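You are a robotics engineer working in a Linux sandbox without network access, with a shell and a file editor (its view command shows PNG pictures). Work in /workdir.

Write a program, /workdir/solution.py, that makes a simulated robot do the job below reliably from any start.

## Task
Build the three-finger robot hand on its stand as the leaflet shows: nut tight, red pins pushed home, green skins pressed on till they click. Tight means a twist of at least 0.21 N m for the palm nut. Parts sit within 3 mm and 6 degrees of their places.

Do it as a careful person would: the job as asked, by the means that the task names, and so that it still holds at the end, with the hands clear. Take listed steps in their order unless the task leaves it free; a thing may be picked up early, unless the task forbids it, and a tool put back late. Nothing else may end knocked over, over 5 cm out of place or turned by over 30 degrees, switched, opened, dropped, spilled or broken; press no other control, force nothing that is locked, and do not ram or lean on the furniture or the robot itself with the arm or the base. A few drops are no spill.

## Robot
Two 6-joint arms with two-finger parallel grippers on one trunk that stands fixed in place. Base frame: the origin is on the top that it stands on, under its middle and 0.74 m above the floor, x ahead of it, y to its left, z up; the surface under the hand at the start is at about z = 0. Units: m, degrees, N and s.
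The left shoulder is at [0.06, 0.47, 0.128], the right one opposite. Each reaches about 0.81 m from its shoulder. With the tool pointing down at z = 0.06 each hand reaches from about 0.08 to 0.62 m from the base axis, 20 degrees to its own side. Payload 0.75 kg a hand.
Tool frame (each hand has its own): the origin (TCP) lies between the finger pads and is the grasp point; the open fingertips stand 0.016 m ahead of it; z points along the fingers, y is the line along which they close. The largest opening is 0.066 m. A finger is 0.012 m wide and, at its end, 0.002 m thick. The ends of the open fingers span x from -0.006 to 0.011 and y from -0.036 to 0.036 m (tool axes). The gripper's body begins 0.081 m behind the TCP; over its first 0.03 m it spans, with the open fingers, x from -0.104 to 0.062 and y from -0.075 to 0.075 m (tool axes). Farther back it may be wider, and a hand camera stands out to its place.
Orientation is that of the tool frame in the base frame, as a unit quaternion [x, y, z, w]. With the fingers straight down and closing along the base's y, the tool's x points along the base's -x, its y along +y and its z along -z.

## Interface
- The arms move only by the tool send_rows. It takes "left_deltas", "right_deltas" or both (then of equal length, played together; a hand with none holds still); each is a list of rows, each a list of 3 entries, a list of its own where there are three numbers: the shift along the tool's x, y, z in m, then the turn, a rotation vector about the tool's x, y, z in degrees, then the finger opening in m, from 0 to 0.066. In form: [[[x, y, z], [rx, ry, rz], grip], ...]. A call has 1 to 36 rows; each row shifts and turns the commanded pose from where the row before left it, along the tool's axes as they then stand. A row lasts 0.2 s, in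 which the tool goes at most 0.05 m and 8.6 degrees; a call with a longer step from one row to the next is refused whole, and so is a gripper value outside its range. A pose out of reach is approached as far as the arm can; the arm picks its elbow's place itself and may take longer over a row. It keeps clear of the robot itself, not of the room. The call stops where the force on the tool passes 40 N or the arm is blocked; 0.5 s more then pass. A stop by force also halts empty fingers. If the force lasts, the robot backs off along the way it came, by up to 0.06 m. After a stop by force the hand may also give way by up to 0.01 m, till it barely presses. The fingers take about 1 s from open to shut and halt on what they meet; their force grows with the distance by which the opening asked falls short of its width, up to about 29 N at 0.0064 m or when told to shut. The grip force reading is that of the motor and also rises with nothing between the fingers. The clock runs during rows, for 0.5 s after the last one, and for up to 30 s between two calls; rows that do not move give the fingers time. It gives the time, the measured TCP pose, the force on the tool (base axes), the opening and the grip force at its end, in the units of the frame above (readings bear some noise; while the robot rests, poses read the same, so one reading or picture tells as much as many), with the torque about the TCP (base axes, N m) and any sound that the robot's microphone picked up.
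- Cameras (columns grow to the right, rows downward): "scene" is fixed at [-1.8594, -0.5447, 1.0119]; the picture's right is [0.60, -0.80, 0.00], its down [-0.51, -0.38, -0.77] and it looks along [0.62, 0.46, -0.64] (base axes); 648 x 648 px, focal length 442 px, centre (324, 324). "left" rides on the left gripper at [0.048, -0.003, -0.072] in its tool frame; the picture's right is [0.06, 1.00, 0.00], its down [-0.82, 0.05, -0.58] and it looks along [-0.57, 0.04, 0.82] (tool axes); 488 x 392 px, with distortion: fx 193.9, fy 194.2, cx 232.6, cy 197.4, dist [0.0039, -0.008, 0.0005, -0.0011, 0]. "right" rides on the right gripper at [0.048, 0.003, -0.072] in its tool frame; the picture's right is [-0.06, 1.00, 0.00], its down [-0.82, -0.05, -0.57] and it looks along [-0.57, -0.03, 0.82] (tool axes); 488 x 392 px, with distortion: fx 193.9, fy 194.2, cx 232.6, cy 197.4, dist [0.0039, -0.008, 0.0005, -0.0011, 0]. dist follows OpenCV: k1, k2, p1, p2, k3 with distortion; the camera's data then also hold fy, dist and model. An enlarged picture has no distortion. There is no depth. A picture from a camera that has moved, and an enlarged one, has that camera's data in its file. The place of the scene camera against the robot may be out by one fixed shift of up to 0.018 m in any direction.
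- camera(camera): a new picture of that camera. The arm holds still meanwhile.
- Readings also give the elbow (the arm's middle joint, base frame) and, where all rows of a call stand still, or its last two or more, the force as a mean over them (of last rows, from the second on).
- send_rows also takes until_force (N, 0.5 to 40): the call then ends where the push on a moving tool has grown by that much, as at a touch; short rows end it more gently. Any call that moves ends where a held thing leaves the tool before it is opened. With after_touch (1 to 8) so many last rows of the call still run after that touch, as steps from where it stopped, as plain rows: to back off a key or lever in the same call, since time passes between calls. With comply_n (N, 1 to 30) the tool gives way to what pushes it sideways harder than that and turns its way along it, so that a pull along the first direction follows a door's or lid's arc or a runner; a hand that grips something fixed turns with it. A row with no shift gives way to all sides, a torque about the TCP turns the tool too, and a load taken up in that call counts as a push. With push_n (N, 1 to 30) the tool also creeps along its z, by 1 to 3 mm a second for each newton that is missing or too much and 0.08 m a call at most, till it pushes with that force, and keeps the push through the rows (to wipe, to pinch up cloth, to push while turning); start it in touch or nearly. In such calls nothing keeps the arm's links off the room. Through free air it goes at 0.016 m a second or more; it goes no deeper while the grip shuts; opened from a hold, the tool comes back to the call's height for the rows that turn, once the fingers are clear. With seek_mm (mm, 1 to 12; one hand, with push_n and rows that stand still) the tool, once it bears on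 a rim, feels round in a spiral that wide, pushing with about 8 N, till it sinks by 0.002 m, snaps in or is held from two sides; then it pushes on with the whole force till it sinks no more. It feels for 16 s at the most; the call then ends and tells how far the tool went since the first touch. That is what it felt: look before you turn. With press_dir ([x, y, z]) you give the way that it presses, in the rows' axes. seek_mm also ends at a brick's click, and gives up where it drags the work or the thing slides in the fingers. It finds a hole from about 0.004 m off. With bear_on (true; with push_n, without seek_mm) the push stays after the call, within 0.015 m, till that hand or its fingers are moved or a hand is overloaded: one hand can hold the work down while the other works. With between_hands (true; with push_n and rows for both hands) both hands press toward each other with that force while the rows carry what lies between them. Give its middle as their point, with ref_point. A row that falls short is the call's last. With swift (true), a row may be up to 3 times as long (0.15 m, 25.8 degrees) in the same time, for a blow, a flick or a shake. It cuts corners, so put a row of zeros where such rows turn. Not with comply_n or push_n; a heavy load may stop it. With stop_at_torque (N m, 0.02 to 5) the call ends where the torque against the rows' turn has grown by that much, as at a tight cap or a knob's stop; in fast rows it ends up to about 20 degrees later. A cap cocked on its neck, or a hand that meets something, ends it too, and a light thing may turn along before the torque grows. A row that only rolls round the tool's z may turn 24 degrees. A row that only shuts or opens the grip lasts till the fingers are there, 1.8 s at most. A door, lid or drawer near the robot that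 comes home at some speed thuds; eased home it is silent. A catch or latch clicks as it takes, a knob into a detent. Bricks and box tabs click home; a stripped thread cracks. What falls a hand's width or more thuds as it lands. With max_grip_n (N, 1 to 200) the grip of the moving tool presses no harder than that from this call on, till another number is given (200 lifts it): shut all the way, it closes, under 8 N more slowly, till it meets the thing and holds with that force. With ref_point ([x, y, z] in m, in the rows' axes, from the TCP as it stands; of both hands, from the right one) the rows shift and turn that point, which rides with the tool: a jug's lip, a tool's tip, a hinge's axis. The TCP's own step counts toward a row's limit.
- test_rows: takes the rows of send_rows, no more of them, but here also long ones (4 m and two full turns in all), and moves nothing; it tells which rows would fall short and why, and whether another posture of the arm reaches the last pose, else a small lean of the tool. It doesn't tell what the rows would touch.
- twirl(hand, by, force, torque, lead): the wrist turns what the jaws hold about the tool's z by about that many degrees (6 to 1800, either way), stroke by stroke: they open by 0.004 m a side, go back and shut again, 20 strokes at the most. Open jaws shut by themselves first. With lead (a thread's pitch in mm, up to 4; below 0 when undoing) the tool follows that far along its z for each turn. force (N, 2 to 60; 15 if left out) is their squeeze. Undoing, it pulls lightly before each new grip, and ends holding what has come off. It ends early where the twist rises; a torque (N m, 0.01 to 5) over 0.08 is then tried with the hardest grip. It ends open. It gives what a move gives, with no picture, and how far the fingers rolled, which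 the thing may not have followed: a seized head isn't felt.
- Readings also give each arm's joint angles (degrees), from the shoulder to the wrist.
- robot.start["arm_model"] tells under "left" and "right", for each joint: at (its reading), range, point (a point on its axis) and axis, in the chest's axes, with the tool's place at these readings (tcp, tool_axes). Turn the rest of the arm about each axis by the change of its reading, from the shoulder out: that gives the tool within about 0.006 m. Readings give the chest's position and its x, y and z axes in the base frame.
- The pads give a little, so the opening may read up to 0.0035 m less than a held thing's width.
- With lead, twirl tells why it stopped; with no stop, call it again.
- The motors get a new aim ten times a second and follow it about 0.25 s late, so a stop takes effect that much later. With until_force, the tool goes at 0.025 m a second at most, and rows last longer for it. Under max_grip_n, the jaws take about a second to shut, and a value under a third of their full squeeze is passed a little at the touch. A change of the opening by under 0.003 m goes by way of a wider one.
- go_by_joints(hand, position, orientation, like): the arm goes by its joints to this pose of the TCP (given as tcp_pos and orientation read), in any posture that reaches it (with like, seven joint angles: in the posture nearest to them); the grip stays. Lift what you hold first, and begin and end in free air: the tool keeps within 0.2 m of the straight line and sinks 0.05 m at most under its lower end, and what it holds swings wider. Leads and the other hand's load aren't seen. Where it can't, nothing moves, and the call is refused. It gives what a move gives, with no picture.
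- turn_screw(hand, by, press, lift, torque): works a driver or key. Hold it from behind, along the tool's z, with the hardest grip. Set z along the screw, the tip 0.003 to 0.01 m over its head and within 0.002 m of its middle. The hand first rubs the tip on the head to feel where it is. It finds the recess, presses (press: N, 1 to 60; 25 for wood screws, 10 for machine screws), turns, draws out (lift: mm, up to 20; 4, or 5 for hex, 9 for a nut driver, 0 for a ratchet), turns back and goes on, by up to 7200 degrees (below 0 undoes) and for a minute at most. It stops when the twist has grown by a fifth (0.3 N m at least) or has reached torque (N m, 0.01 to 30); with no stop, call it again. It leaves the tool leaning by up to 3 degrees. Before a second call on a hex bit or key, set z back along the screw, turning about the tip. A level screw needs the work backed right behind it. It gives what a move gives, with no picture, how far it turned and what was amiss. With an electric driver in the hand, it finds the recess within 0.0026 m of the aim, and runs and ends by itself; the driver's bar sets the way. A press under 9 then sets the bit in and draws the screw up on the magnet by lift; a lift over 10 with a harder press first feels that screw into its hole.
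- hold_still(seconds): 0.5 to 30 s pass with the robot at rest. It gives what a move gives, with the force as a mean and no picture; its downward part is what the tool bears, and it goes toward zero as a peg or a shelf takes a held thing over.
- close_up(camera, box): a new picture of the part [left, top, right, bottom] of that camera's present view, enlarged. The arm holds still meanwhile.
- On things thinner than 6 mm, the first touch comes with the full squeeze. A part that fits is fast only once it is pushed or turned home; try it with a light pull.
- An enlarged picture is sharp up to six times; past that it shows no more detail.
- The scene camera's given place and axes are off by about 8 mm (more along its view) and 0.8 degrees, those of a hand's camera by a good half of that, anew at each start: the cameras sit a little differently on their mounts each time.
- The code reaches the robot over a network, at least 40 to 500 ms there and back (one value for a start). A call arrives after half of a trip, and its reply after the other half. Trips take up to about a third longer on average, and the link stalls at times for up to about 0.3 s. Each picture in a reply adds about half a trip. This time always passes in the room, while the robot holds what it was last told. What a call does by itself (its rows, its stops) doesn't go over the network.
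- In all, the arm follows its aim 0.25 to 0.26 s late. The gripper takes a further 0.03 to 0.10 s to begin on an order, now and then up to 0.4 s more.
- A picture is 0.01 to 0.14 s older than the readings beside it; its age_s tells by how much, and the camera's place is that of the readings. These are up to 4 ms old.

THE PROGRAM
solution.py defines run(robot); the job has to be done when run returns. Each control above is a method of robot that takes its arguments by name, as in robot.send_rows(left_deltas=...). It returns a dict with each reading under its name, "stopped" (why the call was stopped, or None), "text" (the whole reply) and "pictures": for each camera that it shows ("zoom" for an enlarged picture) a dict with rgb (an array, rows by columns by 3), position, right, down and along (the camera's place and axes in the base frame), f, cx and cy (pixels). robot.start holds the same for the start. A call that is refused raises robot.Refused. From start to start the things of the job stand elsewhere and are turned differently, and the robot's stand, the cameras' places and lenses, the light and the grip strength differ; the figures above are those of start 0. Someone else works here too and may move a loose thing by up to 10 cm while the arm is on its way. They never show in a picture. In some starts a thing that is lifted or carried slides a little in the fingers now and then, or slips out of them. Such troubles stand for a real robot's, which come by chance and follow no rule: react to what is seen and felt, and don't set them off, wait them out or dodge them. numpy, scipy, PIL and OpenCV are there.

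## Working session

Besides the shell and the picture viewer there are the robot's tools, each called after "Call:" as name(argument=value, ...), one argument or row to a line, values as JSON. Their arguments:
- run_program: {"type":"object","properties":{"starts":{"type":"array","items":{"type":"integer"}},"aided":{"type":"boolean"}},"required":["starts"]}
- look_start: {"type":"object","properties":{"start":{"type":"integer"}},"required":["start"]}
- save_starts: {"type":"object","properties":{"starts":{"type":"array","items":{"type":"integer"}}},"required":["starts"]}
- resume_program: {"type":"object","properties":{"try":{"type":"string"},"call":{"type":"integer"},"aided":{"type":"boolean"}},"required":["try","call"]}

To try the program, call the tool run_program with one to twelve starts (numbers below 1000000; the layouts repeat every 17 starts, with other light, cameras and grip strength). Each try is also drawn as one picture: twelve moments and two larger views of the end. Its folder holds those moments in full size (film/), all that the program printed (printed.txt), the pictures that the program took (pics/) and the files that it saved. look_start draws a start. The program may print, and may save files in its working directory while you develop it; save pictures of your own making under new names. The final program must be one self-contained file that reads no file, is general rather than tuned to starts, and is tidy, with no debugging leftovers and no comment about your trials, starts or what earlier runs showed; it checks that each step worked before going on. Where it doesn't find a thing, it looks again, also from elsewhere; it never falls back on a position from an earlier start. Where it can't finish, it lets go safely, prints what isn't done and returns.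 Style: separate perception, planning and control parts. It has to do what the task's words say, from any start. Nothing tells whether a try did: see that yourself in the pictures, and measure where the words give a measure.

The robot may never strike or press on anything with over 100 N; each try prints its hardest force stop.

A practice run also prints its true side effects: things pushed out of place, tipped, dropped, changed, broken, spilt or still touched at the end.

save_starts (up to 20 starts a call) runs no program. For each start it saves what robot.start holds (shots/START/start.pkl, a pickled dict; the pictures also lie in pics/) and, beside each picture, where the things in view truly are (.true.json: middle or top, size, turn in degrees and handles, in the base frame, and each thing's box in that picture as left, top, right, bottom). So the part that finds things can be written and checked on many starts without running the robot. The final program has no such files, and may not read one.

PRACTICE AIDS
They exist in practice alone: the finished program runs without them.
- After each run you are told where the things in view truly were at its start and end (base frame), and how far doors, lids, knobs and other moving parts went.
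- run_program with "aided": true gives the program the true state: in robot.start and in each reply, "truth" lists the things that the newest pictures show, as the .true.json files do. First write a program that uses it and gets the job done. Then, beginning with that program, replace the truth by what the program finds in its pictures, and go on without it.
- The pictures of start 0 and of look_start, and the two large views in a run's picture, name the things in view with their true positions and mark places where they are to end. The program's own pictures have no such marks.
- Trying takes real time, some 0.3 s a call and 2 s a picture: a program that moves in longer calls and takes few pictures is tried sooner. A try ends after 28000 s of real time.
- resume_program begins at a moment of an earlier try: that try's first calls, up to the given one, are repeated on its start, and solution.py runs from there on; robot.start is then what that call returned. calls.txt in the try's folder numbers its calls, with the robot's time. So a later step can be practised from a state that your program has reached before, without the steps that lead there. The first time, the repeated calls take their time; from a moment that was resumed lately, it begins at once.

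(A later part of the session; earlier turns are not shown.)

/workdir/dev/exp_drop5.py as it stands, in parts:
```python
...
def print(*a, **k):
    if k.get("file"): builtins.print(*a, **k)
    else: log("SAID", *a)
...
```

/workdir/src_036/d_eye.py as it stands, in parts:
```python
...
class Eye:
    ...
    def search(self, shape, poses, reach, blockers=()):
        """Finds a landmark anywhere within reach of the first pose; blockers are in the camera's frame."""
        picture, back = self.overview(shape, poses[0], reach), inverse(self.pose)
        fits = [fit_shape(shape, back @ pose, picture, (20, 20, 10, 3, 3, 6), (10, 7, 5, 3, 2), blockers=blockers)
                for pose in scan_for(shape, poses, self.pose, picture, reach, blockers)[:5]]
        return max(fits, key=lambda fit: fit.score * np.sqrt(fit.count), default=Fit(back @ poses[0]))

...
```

Call:
run_program(
  starts=[1012,1013,1014,1015,1016,1017,1018,1019,1020,1025],
)

```text
start 1012: the program ran to its end; ended at 1500 s after 762 calls; force stops 0; side effects: none; picture: runs/036_start1012/film.png
truly, at the start (base frame, m): palm stand middle [0.172, -0.01, 0.042], turned -111.0 degrees; palm cover middle [0.119, 0.259, 0.019], turned -94.0 degrees; knuckle middle [0.021, 0.294, 0.028], turned -94.0 degrees; finger link middle [0.213, -0.211, 0.042], turned -90.0 degrees; hinge pin middle [0.156, -0.211, 0.014], turned -90.0 degrees; knuckle middle [0.016, 0.229, 0.028], turned -94.0 degrees; finger link middle [0.213, -0.273, 0.042], turned -90.0 degrees; hinge pin middle [0.156, -0.273, 0.014], turned -90.0 degrees; knuckle middle [0.011, 0.163, 0.028], turned -94.0 degrees; finger link middle [0.213, -0.335, 0.042], turned -90.0 degrees; hinge pin middle [0.156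, -0.335, 0.014], turned -90.0 degrees; palm nut middle [0.128, 0.152, 0.014], turned -94.0 degrees; fingertip skin middle [0.057, -0.211, 0.02], turned -90.0 degrees; fingertip skin middle [0.057, -0.273, 0.02], turned -90.0 degrees; fingertip skin middle [0.057, -0.335, 0.02], turned -90.0 degrees; backdrop cloth middle [0.324, 0.408, 0.02], its own corners [[0.223, 0.483, 0.005], [0.269, 0.387, 0.001], [0.374, 0.317, 0.001], [0.364, 0.528, 0.001]], 28% lying open
truly, at the end (base frame, m): palm stand middle [0.172, -0.01, 0.042], turned -112.0 degrees; palm cover middle [0.172, -0.01, 0.062], turned -113.0 degrees; finger link middle [0.207, -0.024, 0.094], turned 158.0 degrees; finger link middle [0.168, 0.028, 0.094], turned -82.0 degrees; knuckle middle [0.142, -0.033, 0.061], turned -142.0 degrees; finger link middle [0.142, -0.033, 0.094], turned -142.0 degrees; hinge pin middle [0.145, -0.038, 0.07], turned -147.0 degrees; sensor core middle [0.142, -0.033, 0.136], turned -141.0 degrees; palm nut middle [0.172, -0.01, 0.08], turned -179.0 degrees; fingertip skin middle [0.207, -0.024, 0.151], turned -112.0 degrees; fingertip skin middle [0.142, -0.033, 0.151], turned 173.0 degrees; finger kit board middle [0.133, -0.275, 0.015], turned -90.0 degrees; backdrop cloth middle [0.324, 0.408, 0.02], its own corners [[0.223, 0.483, 0.005], [0.269, 0.387, 0.001], [0.374, 0.317, 0.001], [0.364, 0.528, 0.001]], 28% lying open; knuckle kit board middle [0.078, 0.224, 0.008], turned -94.0 degrees; robot hand leaflet middle [0.438, 0.006, 0.133], turned -103.0 degrees
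knuckle: a move was stopped: stopped in row 9 (left hand): the held thing left the tool; the commanded pose is now the measured one
link: a move was stopped: stopped in row 8 (right hand): the held thing left the tool; the commanded pose is now the measured one
link: a move was stopped: stopped in row 9 (right hand): the held thing left the tool; the commanded pose is now the measured one
pin: a move was stopped: stopped in row 1 (right hand): the held thing left the tool; the commanded pose is now the measured one
The hand is built.

start 1013: the program ran to its end; ended at 1306 s after 674 calls; force stops 0; side effects: none; picture: runs/036_start1013/film.png
truly, at the start (base frame, m): palm stand middle [0.177, -0.067, 0.042], turned -85.0 degrees; palm cover middle [0.138, 0.248, 0.019], turned -95.0 degrees; knuckle middle [0.041, 0.285, 0.028], turned -95.0 degrees; finger link middle [0.219, -0.199, 0.042], turned -86.0 degrees; knuckle middle [0.035, 0.219, 0.028], turned -95.0 degrees; finger link middle [0.223, -0.261, 0.042], turned -86.0 degrees; knuckle middle [0.029, 0.154, 0.028], turned -95.0 degrees; finger link middle [0.227, -0.323, 0.042], turned -86.0 degrees; palm nut middle [0.145, 0.141, 0.014], turned -95.0 degrees; backdrop cloth middle [0.324, 0.408, 0.02], its own corners [[0.223, 0.483, 0.005], [0.269, 0.387, 0.001], [0.374, 0.317, 0.001], [0.364, 0.528, 0.001]], 28% lying open; finger kit board middle [0.143, -0.266, 0.015], turned -86.0 degrees; robot hand leaflet middle [0.449, 0.095, 0.133], turned -93.0 degrees
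truly, at the end (base frame, m): palm stand middle [0.178, -0.068, 0.042], turned -86.0 degrees; palm cover middle [0.178, -0.068, 0.062], turned 34.0 degrees; knuckle middle [0.216, -0.066, 0.061], turned -176.0 degrees; finger link middle [0.216, -0.065, 0.094], turned 4.0 degrees; finger link middle [0.157, -0.036, 0.094], turned -56.0 degrees; hinge pin middle [0.152, -0.039, 0.07], turned -57.0 degrees; knuckle middle [0.161, -0.102, 0.061], turned -116.0 degrees; finger link middle [0.161, -0.102, 0.094], turned -116.0 degrees; hinge pin middle [0.166, -0.105, 0.07], turned 65.0 degrees; sensor core middle [0.161, -0.102, 0.136], turned -145.0 degrees; palm nut middle [0.178, -0.068, 0.08], turned -119.0 degrees; fingertip skin middle [0.161, -0.102, 0.151], turned -177.0 degrees; backdrop cloth middle [0.324, 0.408, 0.02], its own corners [[0.223, 0.483, 0.005], [0.269, 0.387, 0.001], [0.374, 0.317, 0.001], [0.364, 0.528, 0.001]], 28% lying open; finger kit board middle [0.142, -0.267, 0.015], turned -87.0 degrees; knuckle kit board middle [0.096, 0.214, 0.008], turned -95.0 degrees; robot hand leaflet middle [0.449, 0.095, 0.133], turned -93.0 degrees
The hand is built.

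start 1014: the program ran to its end; ended at 1227 s after 676 calls; force stops 0; side effects: none; picture: runs/036_start1014/film.png
truly, at the start (base frame, m): palm stand middle [0.148, -0.042, 0.042], turned -63.0 degrees; palm cover middle [0.135, 0.244, 0.019], turned -100.0 degrees; knuckle middle [0.041, 0.289, 0.028], turned -100.0 degrees; finger link middle [0.207, -0.206, 0.042], turned -92.0 degrees; knuckle middle [0.03, 0.223, 0.028], turned -100.0 degrees; finger link middle [0.205, -0.268, 0.042], turned -92.0 degrees; knuckle middle [0.019, 0.158, 0.028], turned -100.0 degrees; finger link middle [0.203, -0.33, 0.042], turned -92.0 degrees; backdrop cloth middle [0.324, 0.408, 0.02], its own corners [[0.223, 0.483, 0.005], [0.269, 0.387, 0.001], [0.374, 0.317, 0.001], [0.364, 0.528, 0.001]], 28% lying open; finger kit board middle [0.125, -0.265, 0.015], turned -92.0 degrees
truly, at the end (base frame, m): palm stand middle [0.148, -0.04, 0.042], turned -64.0 degrees; palm cover middle [0.148, -0.04, 0.062], turned -64.0 degrees; knuckle middle [0.183, -0.024, 0.061], turned -154.0 degrees; finger link middle [0.183, -0.024, 0.094], turned -154.0 degrees; knuckle middle [0.117, -0.019, 0.061], turned -34.0 degrees; finger link middle [0.117, -0.019, 0.094], turned -34.0 degrees; hinge pin middle [0.114, -0.024, 0.07], turned -33.0 degrees; sensor core middle [0.117, -0.02, 0.136], turned -96.0 degrees; knuckle middle [0.145, -0.078, 0.061], turned -94.0 degrees; finger link middle [0.146, -0.078, 0.094], turned -94.0 degrees; hinge pin middle [0.151, -0.078, 0.07], turned 87.0 degrees; sensor core middle [0.146, -0.077, 0.136], turned 175.0 degrees; palm nut middle [0.148, -0.04, 0.08], turned -117.0 degrees; fingertip skin middle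 [0.117, -0.02, 0.151], turned -96.0 degrees; fingertip skin middle [0.146, -0.077, 0.151], turned 175.0 degrees; backdrop cloth middle [0.324, 0.408, 0.02], its own corners [[0.223, 0.483, 0.005], [0.269, 0.387, 0.001], [0.374, 0.317, 0.001], [0.364, 0.528, 0.001]], 28% lying open
The hand is built.

start 1015: the program ran to its end; ended at 1438 s after 763 calls; force stops 0; side effects: none; picture: runs/036_start1015/film.png
truly, at the start (base frame, m): palm stand middle [0.158, -0.047, 0.042], turned -68.0 degrees; palm cover middle [0.133, 0.254, 0.019], turned -90.0 degrees; knuckle middle [0.033, 0.281, 0.028], turned -90.0 degrees; finger link middle [0.232, -0.205, 0.042], turned -90.0 degrees; knuckle middle [0.033, 0.215, 0.028], turned -90.0 degrees; finger link middle [0.232, -0.267, 0.042], turned -90.0 degrees; knuckle middle [0.033, 0.149, 0.028], turned -90.0 degrees; finger link middle [0.232, -0.329, 0.042], turned -90.0 degrees; hinge pin middle [0.175, -0.33, 0.014], turned -90.0 degrees; backdrop cloth middle [0.324, 0.408, 0.02], its own corners [[0.223, 0.483, 0.005], [0.269, 0.387, 0.001], [0.374, 0.317, 0.001], [0.364, 0.528, 0.001]], 28% lying open; finger kit board middle [0.152, -0.268, 0.015], turned -90.0 degrees; robot hand leaflet middle [0.459, -0.122, 0.133], turned -104.0 degrees; knuckle kit board middle [0.095, 0.216, 0.008], turned -90.0 degrees
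truly, at the end (base frame, m): palm stand middle [0.159, -0.047, 0.042], turned -69.0 degrees; palm cover middle [0.159, -0.047, 0.062], turned -69.0 degrees; finger link middle [0.195, -0.033, 0.094], turned -159.0 degrees; knuckle middle [0.129, -0.023, 0.061], turned -39.0 degrees; finger link middle [0.129, -0.022, 0.094], turned -39.0 degrees; hinge pin middle [0.126, -0.027, 0.07], turned -38.0 degrees; sensor core middle [0.129, -0.022, 0.136], turned -78.0 degrees; knuckle middle [0.153, -0.084, 0.061], turned -99.0 degrees; finger link middle [0.153, -0.084, 0.094], turned -98.0 degrees; hinge pin middle [0.159, -0.084, 0.07], turned 82.0 degrees; sensor core middle [0.153, -0.084, 0.136], turned -144.0 degrees; palm nut middle [0.159, -0.047, 0.08], turned -137.0 degrees; fingertip skin middle [0.129, -0.022, 0.151], turned -78.0 degrees; fingertip skin middle [0.153, -0.084, 0.151], turned -145.0 degrees; finger kit board middle [0.152, -0.269, 0.015], turned -89.0 degrees; backdrop cloth middle [0.324, 0.408, 0.02], its own corners [[0.223, 0.483, 0.005], [0.269, 0.387, 0.001], [0.374, 0.317, 0.001], [0.364, 0.528, 0.001]], 28% lying open
The hand is built.

start 1016: the program ran to its end; ended at 1204 s after 661 calls; force stops 0; side effects: none; picture: runs/036_start1016/film.png
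truly, at the start (base frame, m): palm stand middle [0.156, -0.022, 0.042], turned -122.0 degrees; palm cover middle [0.131, 0.256, 0.019], turned -91.0 degrees; knuckle middle [0.032, 0.286, 0.028], turned -91.0 degrees; finger link middle [0.171, -0.206, 0.042], turned -89.0 degrees; knuckle middle [0.03, 0.22, 0.028], turned -91.0 degrees; finger link middle [0.172, -0.268, 0.042], turned -89.0 degrees; knuckle middle [0.029, 0.154, 0.028], turned -91.0 degrees; finger link middle [0.172, -0.33, 0.042], turned -89.0 degrees; palm nut middle [0.146, 0.15, 0.014], turned -91.0 degrees; backdrop cloth middle [0.324, 0.408, 0.02], its own corners [[0.223, 0.483, 0.005], [0.269, 0.387, 0.001], [0.374, 0.317, 0.001], [0.364, 0.528, 0.001]], 28% lying open; robot hand leaflet middle [0.448, -0.097, 0.133], turned -101.0 degrees; finger kit board middle [0.092, -0.269, 0.015], turned -89.0 degrees; knuckle kit board middle [0.092, 0.219, 0.008], turned -91.0 degrees
truly, at the end (base frame, m): palm stand middle [0.156, -0.021, 0.042], turned -123.0 degrees; palm cover middle [0.155, -0.02, 0.062], turned -123.0 degrees; knuckle middle [0.187, -0.041, 0.061], turned -33.0 degrees; finger link middle [0.187, -0.041, 0.094], turned -33.0 degrees; finger link middle [0.158, 0.017, 0.094], turned 87.0 degrees; knuckle middle [0.122, -0.037, 0.061], turned 27.0 degrees; finger link middle [0.122, -0.037, 0.094], turned -153.0 degrees; hinge pin middle [0.124, -0.043, 0.07], turned 29.0 degrees; palm nut middle [0.156, -0.021, 0.08], turned -113.0 degrees; fingertip skin middle [0.188, -0.041, 0.151], turned -95.0 degrees; fingertip skin middle [0.158, 0.017, 0.151], turned -34.0 degrees; fingertip skin middle [0.122, -0.037, 0.151], turned 175.0 degrees; backdrop cloth middle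 [0.324, 0.408, 0.02], its own corners [[0.223, 0.483, 0.005], [0.269, 0.387, 0.001], [0.374, 0.317, 0.001], [0.364, 0.528, 0.001]], 28% lying open; finger kit board middle [0.092, -0.27, 0.015], turned -89.0 degrees; knuckle kit board middle [0.092, 0.219, 0.008], turned -91.0 degrees; robot hand leaflet middle [0.448, -0.097, 0.133], turned -101.0 degrees
The hand is built.

start 1017: the program ran to its end; ended at 1199 s after 645 calls; force stops 0; side effects: none; picture: runs/036_start1017/film.png
truly, at the start (base frame, m): palm stand middle [0.142, -0.037, 0.042], turned -90.0 degrees; palm cover middle [0.161, 0.265, 0.019], turned -91.0 degrees; knuckle middle [0.062, 0.296, 0.028], turned -91.0 degrees; finger link middle [0.199, -0.209, 0.042], turned -87.0 degrees; knuckle middle [0.06, 0.23, 0.028], turned -91.0 degrees; finger link middle [0.203, -0.271, 0.042], turned -87.0 degrees; knuckle middle [0.059, 0.164, 0.028], turned -91.0 degrees; finger link middle [0.206, -0.333, 0.042], turned -87.0 degrees; fingertip skin middle [0.051, -0.342, 0.02], turned -87.0 degrees; backdrop cloth middle [0.324, 0.408, 0.02], its own corners [[0.223, 0.483, 0.005], [0.269, 0.387, 0.001], [0.374, 0.317, 0.001], [0.364, 0.528, 0.001]], 28% lying open; finger kit board middle [0.123, -0.275, 0.015], turned -87.0 degrees; robot hand leaflet middle [0.469, -0.088, 0.133], turned -104.0 degrees; knuckle kit board middle [0.122, 0.228, 0.008], turned -91.0 degrees
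truly, at the end (base frame, m): palm stand middle [0.142, -0.037, 0.042], turned -90.0 degrees; palm cover middle [0.142, -0.037, 0.062], turned -90.0 degrees; knuckle middle [0.18, -0.038, 0.061], turned 180.0 degrees; finger link middle [0.18, -0.037, 0.094], turned 0.0 degrees; knuckle middle [0.123, -0.004, 0.061], turned -60.0 degrees; finger link middle [0.123, -0.004, 0.094], turned -60.0 degrees; sensor core middle [0.123, -0.003, 0.136], turned -89.0 degrees; knuckle middle [0.123, -0.07, 0.061], turned -120.0 degrees; finger link middle [0.123, -0.07, 0.094], turned -120.0 degrees; hinge pin middle [0.128, -0.073, 0.07], turned 61.0 degrees; sensor core middle [0.123, -0.069, 0.136], turned -150.0 degrees; palm nut middle [0.142, -0.037, 0.08], turned -170.0 degrees; fingertip skin middle [0.123, -0.003, 0.151], turned -119.0 degrees; fingertip skin middle [0.123, -0.069, 0.151], turned -179.0 degrees; backdrop cloth middle [0.324, 0.408, 0.02], its own corners [[0.223, 0.483, 0.005], [0.269, 0.387, 0.001], [0.374, 0.317, 0.001], [0.364, 0.528, 0.001]], 28% lying open; finger kit board middle [0.123, -0.277, 0.015], turned -87.0 degrees
The hand is built.

start 1018: the program ran to its end; ended at 1530 s after 747 calls; force stops 0; side effects: none; picture: runs/036_start1018/film.png
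truly, at the start (base frame, m): palm stand middle [0.152, -0.042, 0.042], turned -114.0 degrees; palm cover middle [0.115, 0.251, 0.019], turned -87.0 degrees; knuckle middle [0.014, 0.275, 0.028], turned -87.0 degrees; finger link middle [0.21, -0.198, 0.042], turned -90.0 degrees; hinge pin middle [0.153, -0.198, 0.014], turned -90.0 degrees; knuckle middle [0.017, 0.209, 0.028], turned -87.0 degrees; finger link middle [0.21, -0.26, 0.042], turned -90.0 degrees; hinge pin middle [0.153, -0.26, 0.014], turned -90.0 degrees; knuckle middle [0.02, 0.143, 0.028], turned -87.0 degrees; finger link middle [0.21, -0.322, 0.042], turned -90.0 degrees; hinge pin middle [0.153, -0.322, 0.014], turned -90.0 degrees; palm nut middle [0.137, 0.146, 0.014], turned -87.0 degrees; backdrop cloth middle [0.324, 0.408, 0.02], its own corners [[0.223, 0.483, 0.005], [0.269, 0.387, 0.001], [0.374, 0.317, 0.001], [0.364, 0.528, 0.001]], 28% lying open; finger kit board middle [0.13, -0.26, 0.015], turned -90.0 degrees; robot hand leaflet middle [0.468, 0.056, 0.133], turned -79.0 degrees
truly, at the end (base frame, m): palm stand middle [0.153, -0.042, 0.042], turned -115.0 degrees; palm cover middle [0.153, -0.041, 0.062], turned -115.0 degrees; knuckle middle [0.187, -0.057, 0.061], turned -25.0 degrees; finger link middle [0.187, -0.058, 0.094], turned -25.0 degrees; knuckle middle [0.15, -0.003, 0.061], turned -85.0 degrees; finger link middle [0.15, -0.003, 0.094], turned -85.0 degrees; hinge pin middle [0.144, -0.004, 0.07], turned -85.0 degrees; knuckle middle [0.122, -0.063, 0.061], turned -145.0 degrees; finger link middle [0.122, -0.063, 0.094], turned -145.0 degrees; hinge pin middle [0.125, -0.068, 0.07], turned 36.0 degrees; sensor core middle [0.122, -0.063, 0.136],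 turned -146.0 degrees; palm nut middle [0.153, -0.042, 0.08], turned -108.0 degrees; fingertip skin middle [0.122, -0.063, 0.151], turned -176.0 degrees; backdrop cloth middle [0.324, 0.408, 0.02], its own corners [[0.223, 0.483, 0.005], [0.269, 0.387, 0.001], [0.374, 0.317, 0.001], [0.364, 0.528, 0.001]], 28% lying open; finger kit board middle [0.13, -0.263, 0.015], turned -90.0 degrees; knuckle kit board middle [0.079, 0.212, 0.008], turned -87.0 degrees
The hand is built.

start 1019: the program ran to its end; ended at 1521 s after 732 calls; force stops 0; side effects: none; picture: runs/036_start1019/film.png
truly, at the start (base frame, m): palm stand middle [0.195, -0.025, 0.042], turned -69.0 degrees; palm cover middle [0.186, 0.241, 0.019], turned -92.0 degrees; knuckle middle [0.087, 0.272, 0.028], turned -92.0 degrees; finger link middle [0.194, -0.212, 0.042], turned -89.0 degrees; knuckle middle [0.085, 0.206, 0.028], turned -92.0 degrees; finger link middle [0.195, -0.274, 0.042], turned -89.0 degrees; knuckle middle [0.082, 0.14, 0.028], turned -92.0 degrees; finger link middle [0.196, -0.336, 0.042], turned -89.0 degrees; backdrop cloth middle [0.324, 0.408, 0.02], its own corners [[0.223, 0.483, 0.005], [0.269, 0.387, 0.001], [0.374, 0.317, 0.001], [0.364, 0.528, 0.001]], 28% lying open; finger kit board middle [0.115, -0.276, 0.015], turned -89.0 degrees
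truly, at the end (base frame, m): palm stand middle [0.196, -0.025, 0.042], turned -69.0 degrees; palm cover middle [0.195, -0.025, 0.062], turned -69.0 degrees; finger link middle [0.231, -0.011, 0.094], turned -158.0 degrees; knuckle middle [0.166, -0.001, 0.061], turned -39.0 degrees; finger link middle [0.166, -0.001, 0.094], turned -39.0 degrees; hinge pin middle [0.163, -0.005, 0.07], turned -38.0 degrees; knuckle middle [0.189, -0.062, 0.061], turned -99.0 degrees; finger link middle [0.189, -0.062, 0.094], turned -99.0 degrees; hinge pin middle [0.195, -0.063, 0.07], turned 83.0 degrees; palm nut middle [0.196, -0.025, 0.08], turned -104.0 degrees; fingertip skin middle [0.19, -0.062, 0.151], turned -175.0 degrees; backdrop cloth middle [0.324, 0.408, 0.02], its own corners [[0.223, 0.483, 0.005], [0.269, 0.387, 0.001], [0.374, 0.317, 0.001], [0.364, 0.528, 0.001]], 28% lying open; finger kit board middle [0.115, -0.276, 0.015], turned -89.0 degrees; knuckle kit board middle [0.147, 0.204, 0.008], turned -92.0 degrees; robot hand leaflet middle [0.457, -0.019, 0.133], turned -88.0 degrees
The hand is built.

start 1020: the program ran to its end; ended at 491 s after 275 calls; force stops 0; side effects: none; picture: runs/036_start1020/film.png
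truly, at the start (base frame, m): palm stand middle [0.183, -0.05, 0.042], turned -82.0 degrees; palm cover middle [0.128, 0.25, 0.019], turned -93.0 degrees; knuckle middle [0.03, 0.283, 0.028], turned -93.0 degrees; finger link middle [0.2, -0.202, 0.042], turned -91.0 degrees; knuckle middle [0.027, 0.217, 0.028], turned -93.0 degrees; finger link middle [0.199, -0.264, 0.042], turned -91.0 degrees; knuckle middle [0.024, 0.151, 0.028], turned -93.0 degrees; finger link middle [0.197, -0.326, 0.042], turned -91.0 degrees; fingertip skin middle [0.043, -0.26, 0.02], turned -91.0 degrees; fingertip skin middle [0.041, -0.322, 0.02], turned -91.0 degrees; backdrop cloth middle [0.324, 0.408, 0.02], its own corners [[0.223, 0.483, 0.005], [0.269, 0.387, 0.001], [0.374, 0.317, 0.001], [0.364, 0.528, 0.001]], 28% lying open; robot hand leaflet middle [0.451, -0.154, 0.133], turned -108.0 degrees; finger kit board middle [0.119, -0.262, 0.015], turned -91.0 degrees
truly, at the end (base frame, m): palm stand middle [0.179, -0.087, 0.042], turned -77.0 degrees; palm cover middle [0.18, -0.088, 0.062], turned 42.0 degrees; knuckle middle [0.217, -0.079, 0.061], turned -168.0 degrees; finger link middle [0.2, -0.204, 0.042], turned -91.0 degrees; hinge pin middle [0.143, -0.203, 0.014], turned -92.0 degrees; knuckle middle [0.154, -0.059, 0.061], turned -48.0 degrees; finger link middle [0.198, -0.266, 0.042], turned -91.0 degrees; hinge pin middle [0.142, -0.265, 0.014], turned -92.0 degrees; knuckle middle [0.168, -0.123, 0.061], turned -108.0 degrees; finger link middle [0.197, -0.328, 0.042], turned -91.0 degrees; palm nut middle [0.179, -0.087, 0.08], turned -6.0 degrees; fingertip skin middle [0.043, -0.263, 0.02], turned -91.0 degrees; fingertip skin middle [0.041,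 -0.325, 0.02], turned -91.0 degrees; backdrop cloth middle [0.324, 0.408, 0.02], its own corners [[0.223, 0.483, 0.005], [0.269, 0.387, 0.001], [0.374, 0.317, 0.001], [0.364, 0.528, 0.001]], 28% lying open; knuckle kit board middle [0.089, 0.214, 0.008], turned -93.0 degrees; robot hand leaflet middle [0.451, -0.154, 0.133], turned -108.0 degrees
nut: it is not on the stud
nut: the stand had to be found anew
nut: no grasp is within reach
nut: no grasp is within reach
nut: no grasp is within reach
nut: no grasp is within reach
nut: no grasp is within reach
nut: no grasp is within reach
nut: no grasp is within reach
nut: no grasp is within reach
nut: no grasp is within reach
nut: no grasp is within reach
nut: no grasp is within reach
Giving up (a nut could not be fitted). Not done: nut, link, link, link, pin, pin, pin, core, core, core, skin, skin, skin

start 1025: the program ran to its end; ended at 1144 s after 609 calls; force stops 0; side effects: none; picture: runs/036_start1025/film.png
truly, at the start (base frame, m): palm stand middle [0.192, -0.032, 0.042], turned -74.0 degrees; palm cover middle [0.147, 0.237, 0.019], turned -103.0 degrees; knuckle middle [0.056, 0.286, 0.028], turned -103.0 degrees; finger link middle [0.204, -0.201, 0.042], turned -88.0 degrees; hinge pin middle [0.147, -0.203, 0.014], turned -88.0 degrees; knuckle middle [0.041, 0.222, 0.028], turned -103.0 degrees; finger link middle [0.206, -0.263, 0.042], turned -88.0 degrees; hinge pin middle [0.149, -0.265, 0.014], turned -88.0 degrees; sensor core middle [0.094, -0.267, 0.026], turned -88.0 degrees; knuckle middle [0.027, 0.158, 0.028], turned -103.0 degrees; finger link middle [0.208, -0.325, 0.042], turned -88.0 degrees; hinge pin middle [0.151, -0.327, 0.014], turned -88.0 degrees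; palm nut middle [0.141, 0.13, 0.014], turned -103.0 degrees; fingertip skin middle [0.048, -0.207, 0.02], turned -88.0 degrees; fingertip skin middle [0.05, -0.269, 0.02], turned -88.0 degrees; fingertip skin middle [0.052, -0.331, 0.02], turned -88.0 degrees
truly, at the end (base frame, m): palm stand middle [0.193, -0.031, 0.042], turned -76.0 degrees; palm cover middle [0.193, -0.031, 0.062], turned -76.0 degrees; knuckle middle [0.23, -0.022, 0.061], turned -166.0 degrees; finger link middle [0.23, -0.022, 0.094], turned 14.0 degrees; knuckle middle [0.167, -0.003, 0.061], turned -46.0 degrees; finger link middle [0.166, -0.004, 0.094], turned -46.0 degrees; hinge pin middle [0.163, -0.008, 0.07], turned -47.0 degrees; knuckle middle [0.182, -0.067, 0.061], turned -106.0 degrees; finger link middle [0.182, -0.067, 0.094], turned -106.0 degrees; hinge pin middle [0.188, -0.068, 0.07], turned 75.0 degrees; sensor core middle [0.182, -0.067, 0.136], turned -151.0 degrees; palm nut middle [0.193, -0.031, 0.08], turned -109.0 degrees; fingertip skin middle [0.23, -0.023, 0.151], turned -92.0 degrees; fingertip skin middle [0.166, -0.004, 0.151], turned -91.0 degrees; fingertip skin middle [0.182, -0.067, 0.151], turned 178.0 degrees; backdrop cloth middle [0.324, 0.408, 0.02], its own corners [[0.223, 0.483, 0.005], [0.269, 0.387, 0.001], [0.374, 0.317, 0.001], [0.364, 0.528, 0.001]], 28% lying open
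The hand is built.
```

```bash
cd /workdir; python3 - <<'E'
import glob,re
from PIL import Image, ImageDraw
def mont(fs,out,cols=4,w=470):
    rows=(len(fs)+cols-1)//cols
    M=Image.new('RGB',(cols*w,rows*int(w*.82)))
    for i,f in enumerate(fs):
        im=Image.open(f).convert('RGB'); im=im.resize((w,int(w*im.size[1]/im.size[0])))
        ImageDraw.Draw(im).text((2,2),f[14:18]+f[-13:],fill=(255,255,0))
        M.paste(im,((i%cols)*w,(i//cols)*int(w*.82)))
    M.save(out)
z=lambda s: sorted(glob.glob(f'runs/036_start{s}/pics/*_zoom.png'),key=lambda f:int(re.search(r'(\d+)_zoom',f).group(1)))
mont(z(1020)[-50:-20],'/tmp/m1.png',6,310)
mont([z(s)[-2] for s in (1012,1013,1014,1015,1016,1017,1018,1019,1025)],'/tmp/m2.png',3,450)
E
tail -105 runs/036_start1020/calls.txt | awk '{printf "%s:%s:%s ", $1,$2,substr($4,1,1)}'; sed -n 118,130p src/d_plan.py
```

```text
171:293.7:s 172:296.3:s 173:298.5:s 174:298.5:c 175:303.7:s 176:303.8:c 177:305.5:s 178:307.0:s 179:308.4:s 180:308.4:c 181:308.6:c 182:310.2:s 183:311.8:s 184:313.3:s 185:314.7:s 186:319.7:s 187:320.9:s 188:321.8:s 189:325.8:s 190:325.9:c 191:326.9:s 192:328.3:s 193:337.7:s 194:338.9:s 195:339.9:s 196:343.9:s 197:343.9:c 198:345.0:s 199:346.4:s 200:353.8:s 201:354.9:s 202:355.9:s 203:359.9:s 204:360.0:c 205:361.4:s 206:362.4:s 207:363.8:s 208:370.4:s 209:371.5:s 210:372.8:s 211:376.8:s 212:376.9:c 213:378.3:s 214:379.3:s 215:380.7:s 216:387.3:s 217:388.4:s 218:389.4:s 219:393.4:s 220:393.5:c 221:394.5:s 222:395.9:s 223:402.5:s 224:403.7:s 225:404.6:s 226:408.6:s 227:408.7:c 228:410.1:s 229:411.1:s 230:412.5:s 231:419.1:s 232:420.3:s 233:421.2:s 234:425.2:s 235:425.3:c 236:426.8:s 237:428.1:s 238:429.5:s 239:430.5:s 240:431.9:s 241:442.9:s 242:451.0:s 243:455.2:s 244:456.4:s 245:457.4:s 246:461.4:s 247:461.4:c 248:461.6:c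 249:463.5:s 250:463.5:c 251:472.1:s 252:472.2:c 253:474.6:c 254:474.9:c 255:475.5:c 256:475.8:c 257:476.3:c 258:476.6:c 259:477.4:c 260:477.6:c 261:478.1:c 262:478.4:c 263:479.1:c 264:479.3:c 265:479.9:c 266:480.2:c 267:480.9:c 268:481.1:c 269:481.5:c 270:481.8:c 271:482.4:c 272:482.7:c 273:483.3:c 274:483.6:c 275:490.7:s     return kind is not PIN and lean(resting) > 45


def is_upside_down(kind, resting):
    return kind is NUT and lean(resting) > 135


def grasps(kind, resting):
    """The ways to hold a part, as (cost, the tool's pose in the part's frame, the width between the fingers)."""
    if kind is PIN:
        head = inverse(resting) @ shift(*carry(resting, (0, 0, 7))) @ spin(z=heading(resting @ spin(y=90)))
        ways = ((0, 0, 18), (0.5, 0, 14), (2, 0, 10), (3, 180, -16), (3.5, 180, -12), (5, 180, -8))
        return [(cost + roll ** 2 / 120, head @ spin(x=roll) @ shift(z=abs(roll) / 20 - 3) @ pointing_down(yaw, pitch)
```

View /tmp/m1.png

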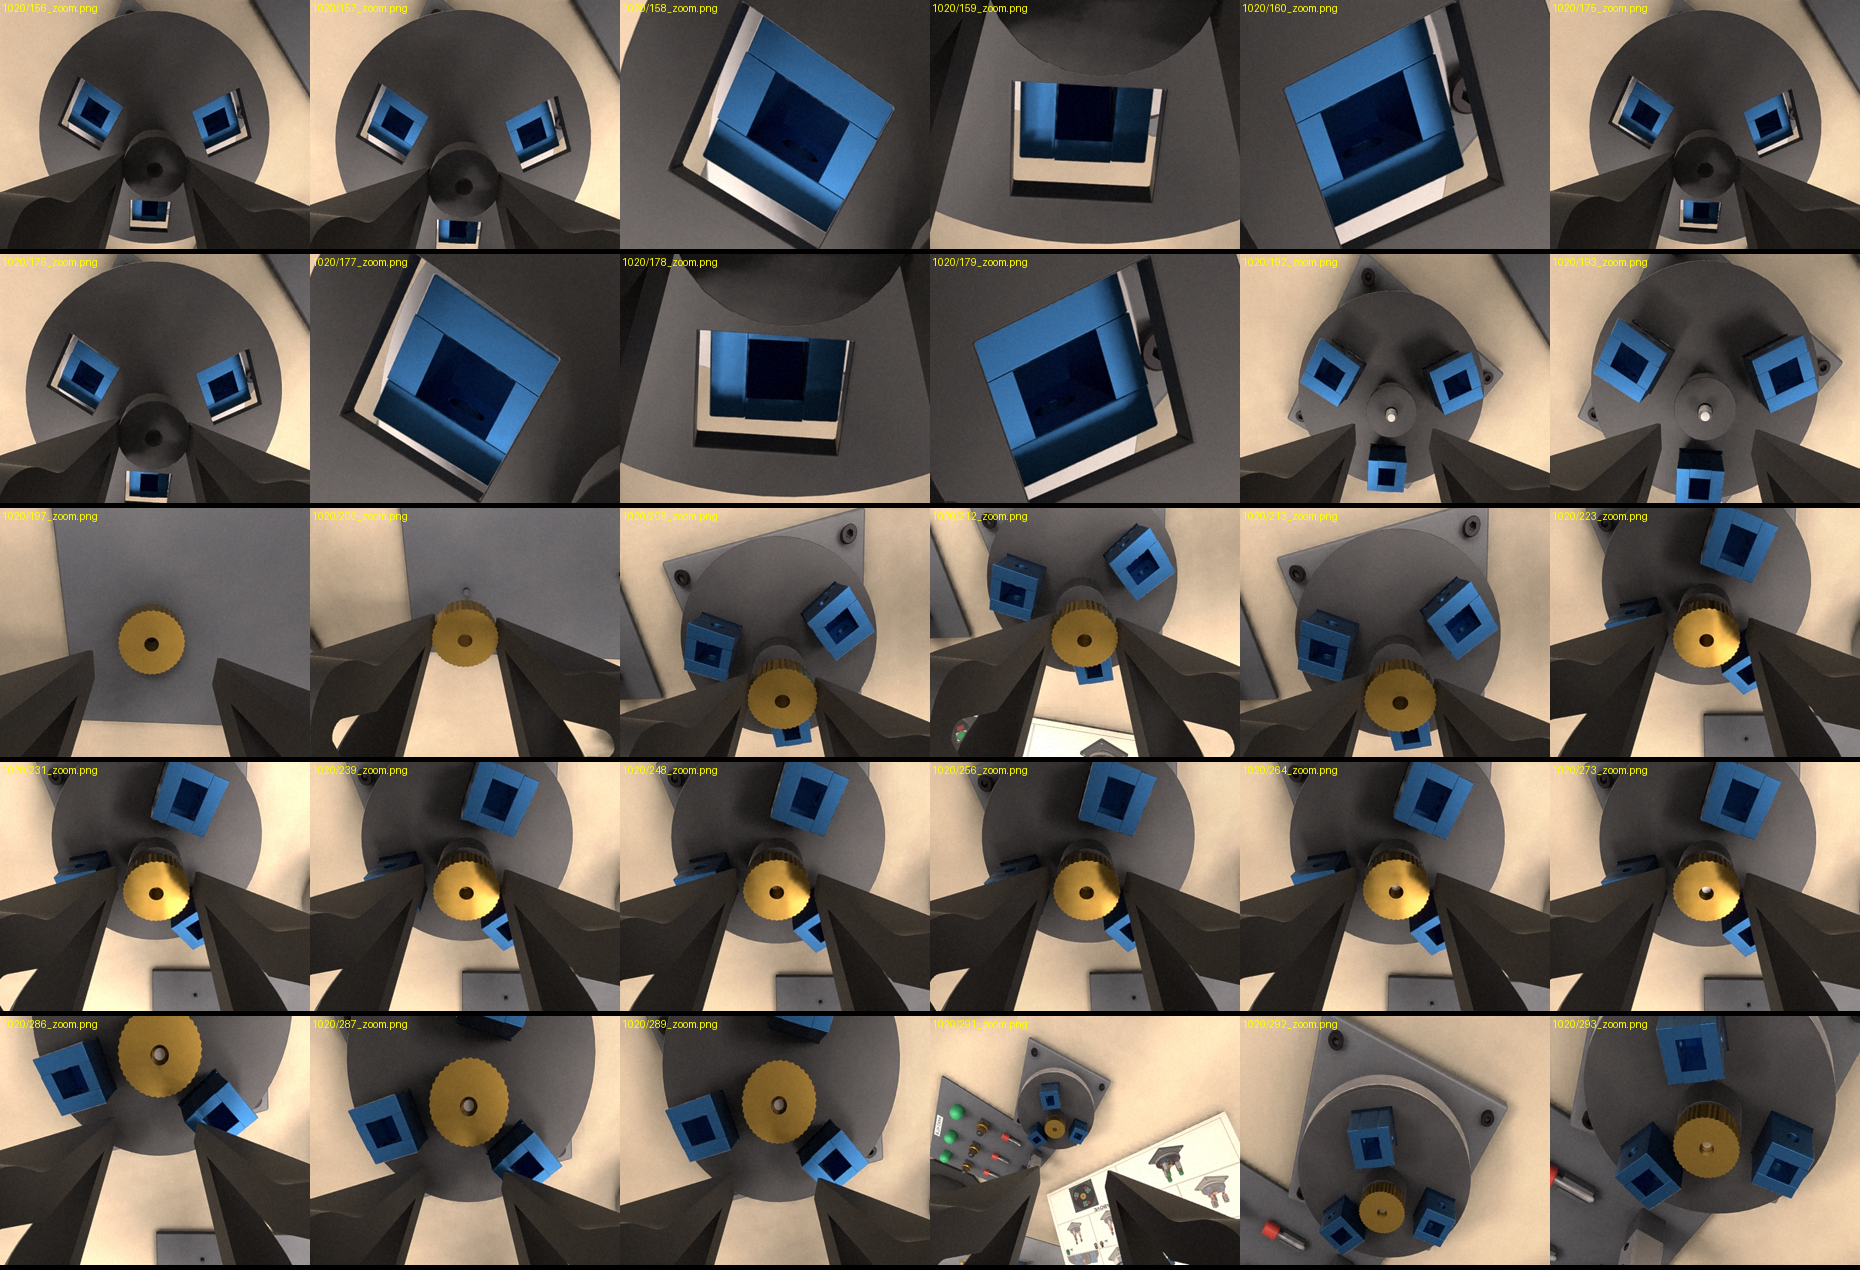

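View /tmp/m2.png

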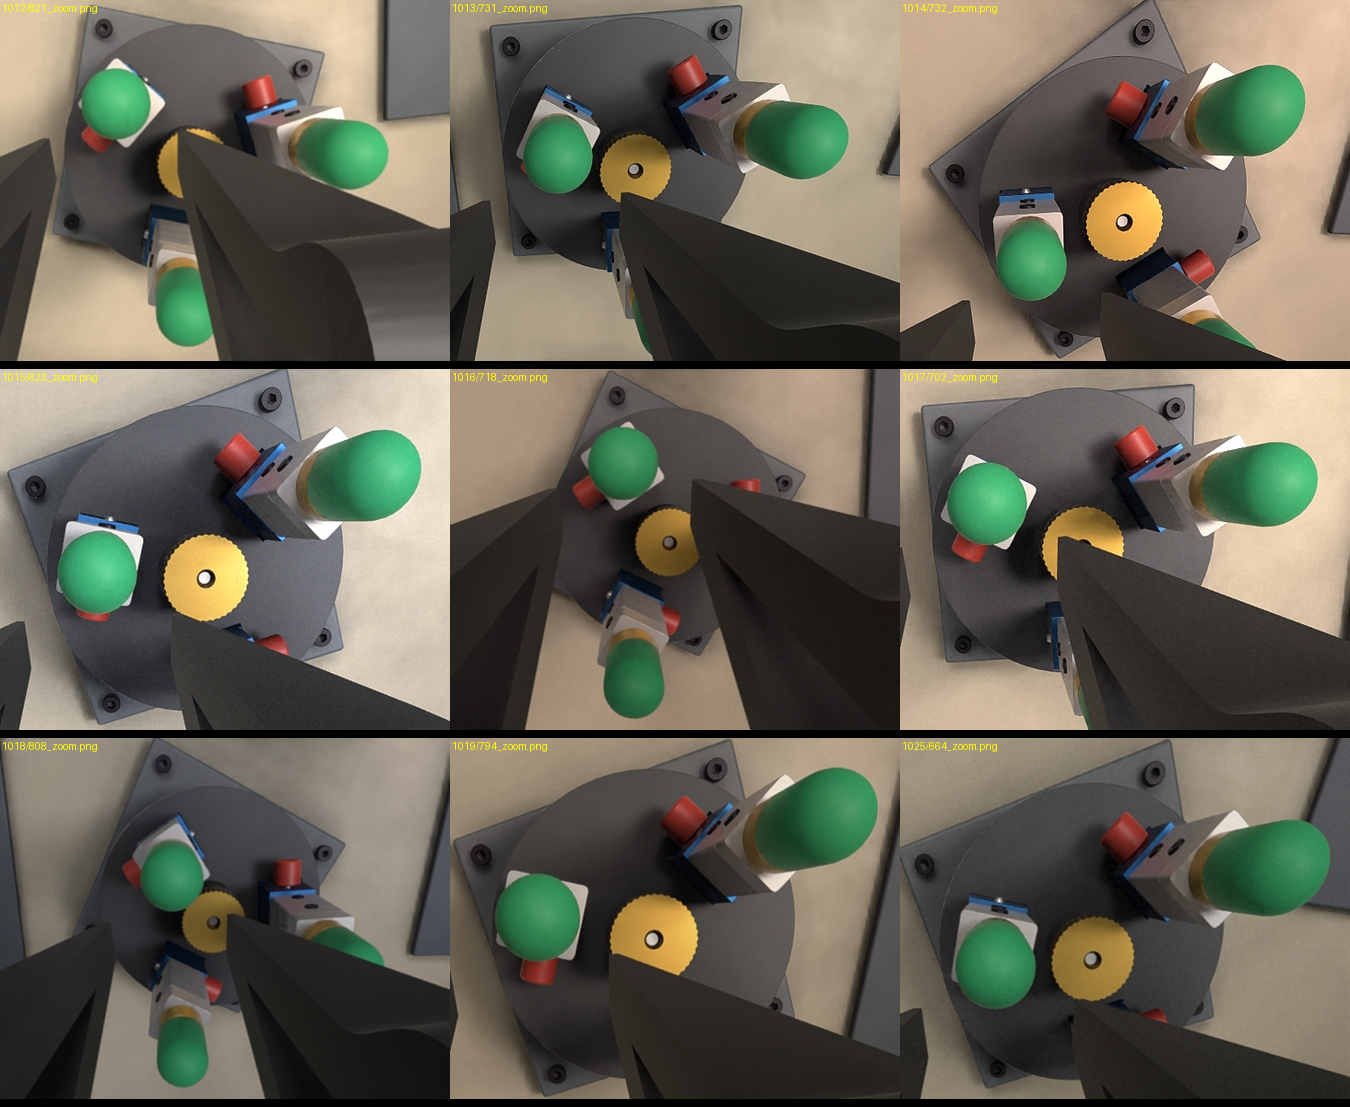

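```bash
cd /workdir; for n in 264 273 286; do python3 -c "
import json; d=json.load(open('runs/036_start1020/pics/${n}_zoom.json')); print($n, d['position'])"; done
cmp solution.py solution_036.py && cmp solution.py runs/036_start1025/solution.py && echo "final file = the one tried"; grep -nE "open\(|pickle|truth|import os|# .*(run|start|trial) ?[0-9]" solution.py
```

```text
264 [0.1801, -0.0978, 0.1746]
273 [0.1781, -0.0983, 0.1739]
286 [0.1763, -0.0991, 0.1738]
final file = the one tried
```

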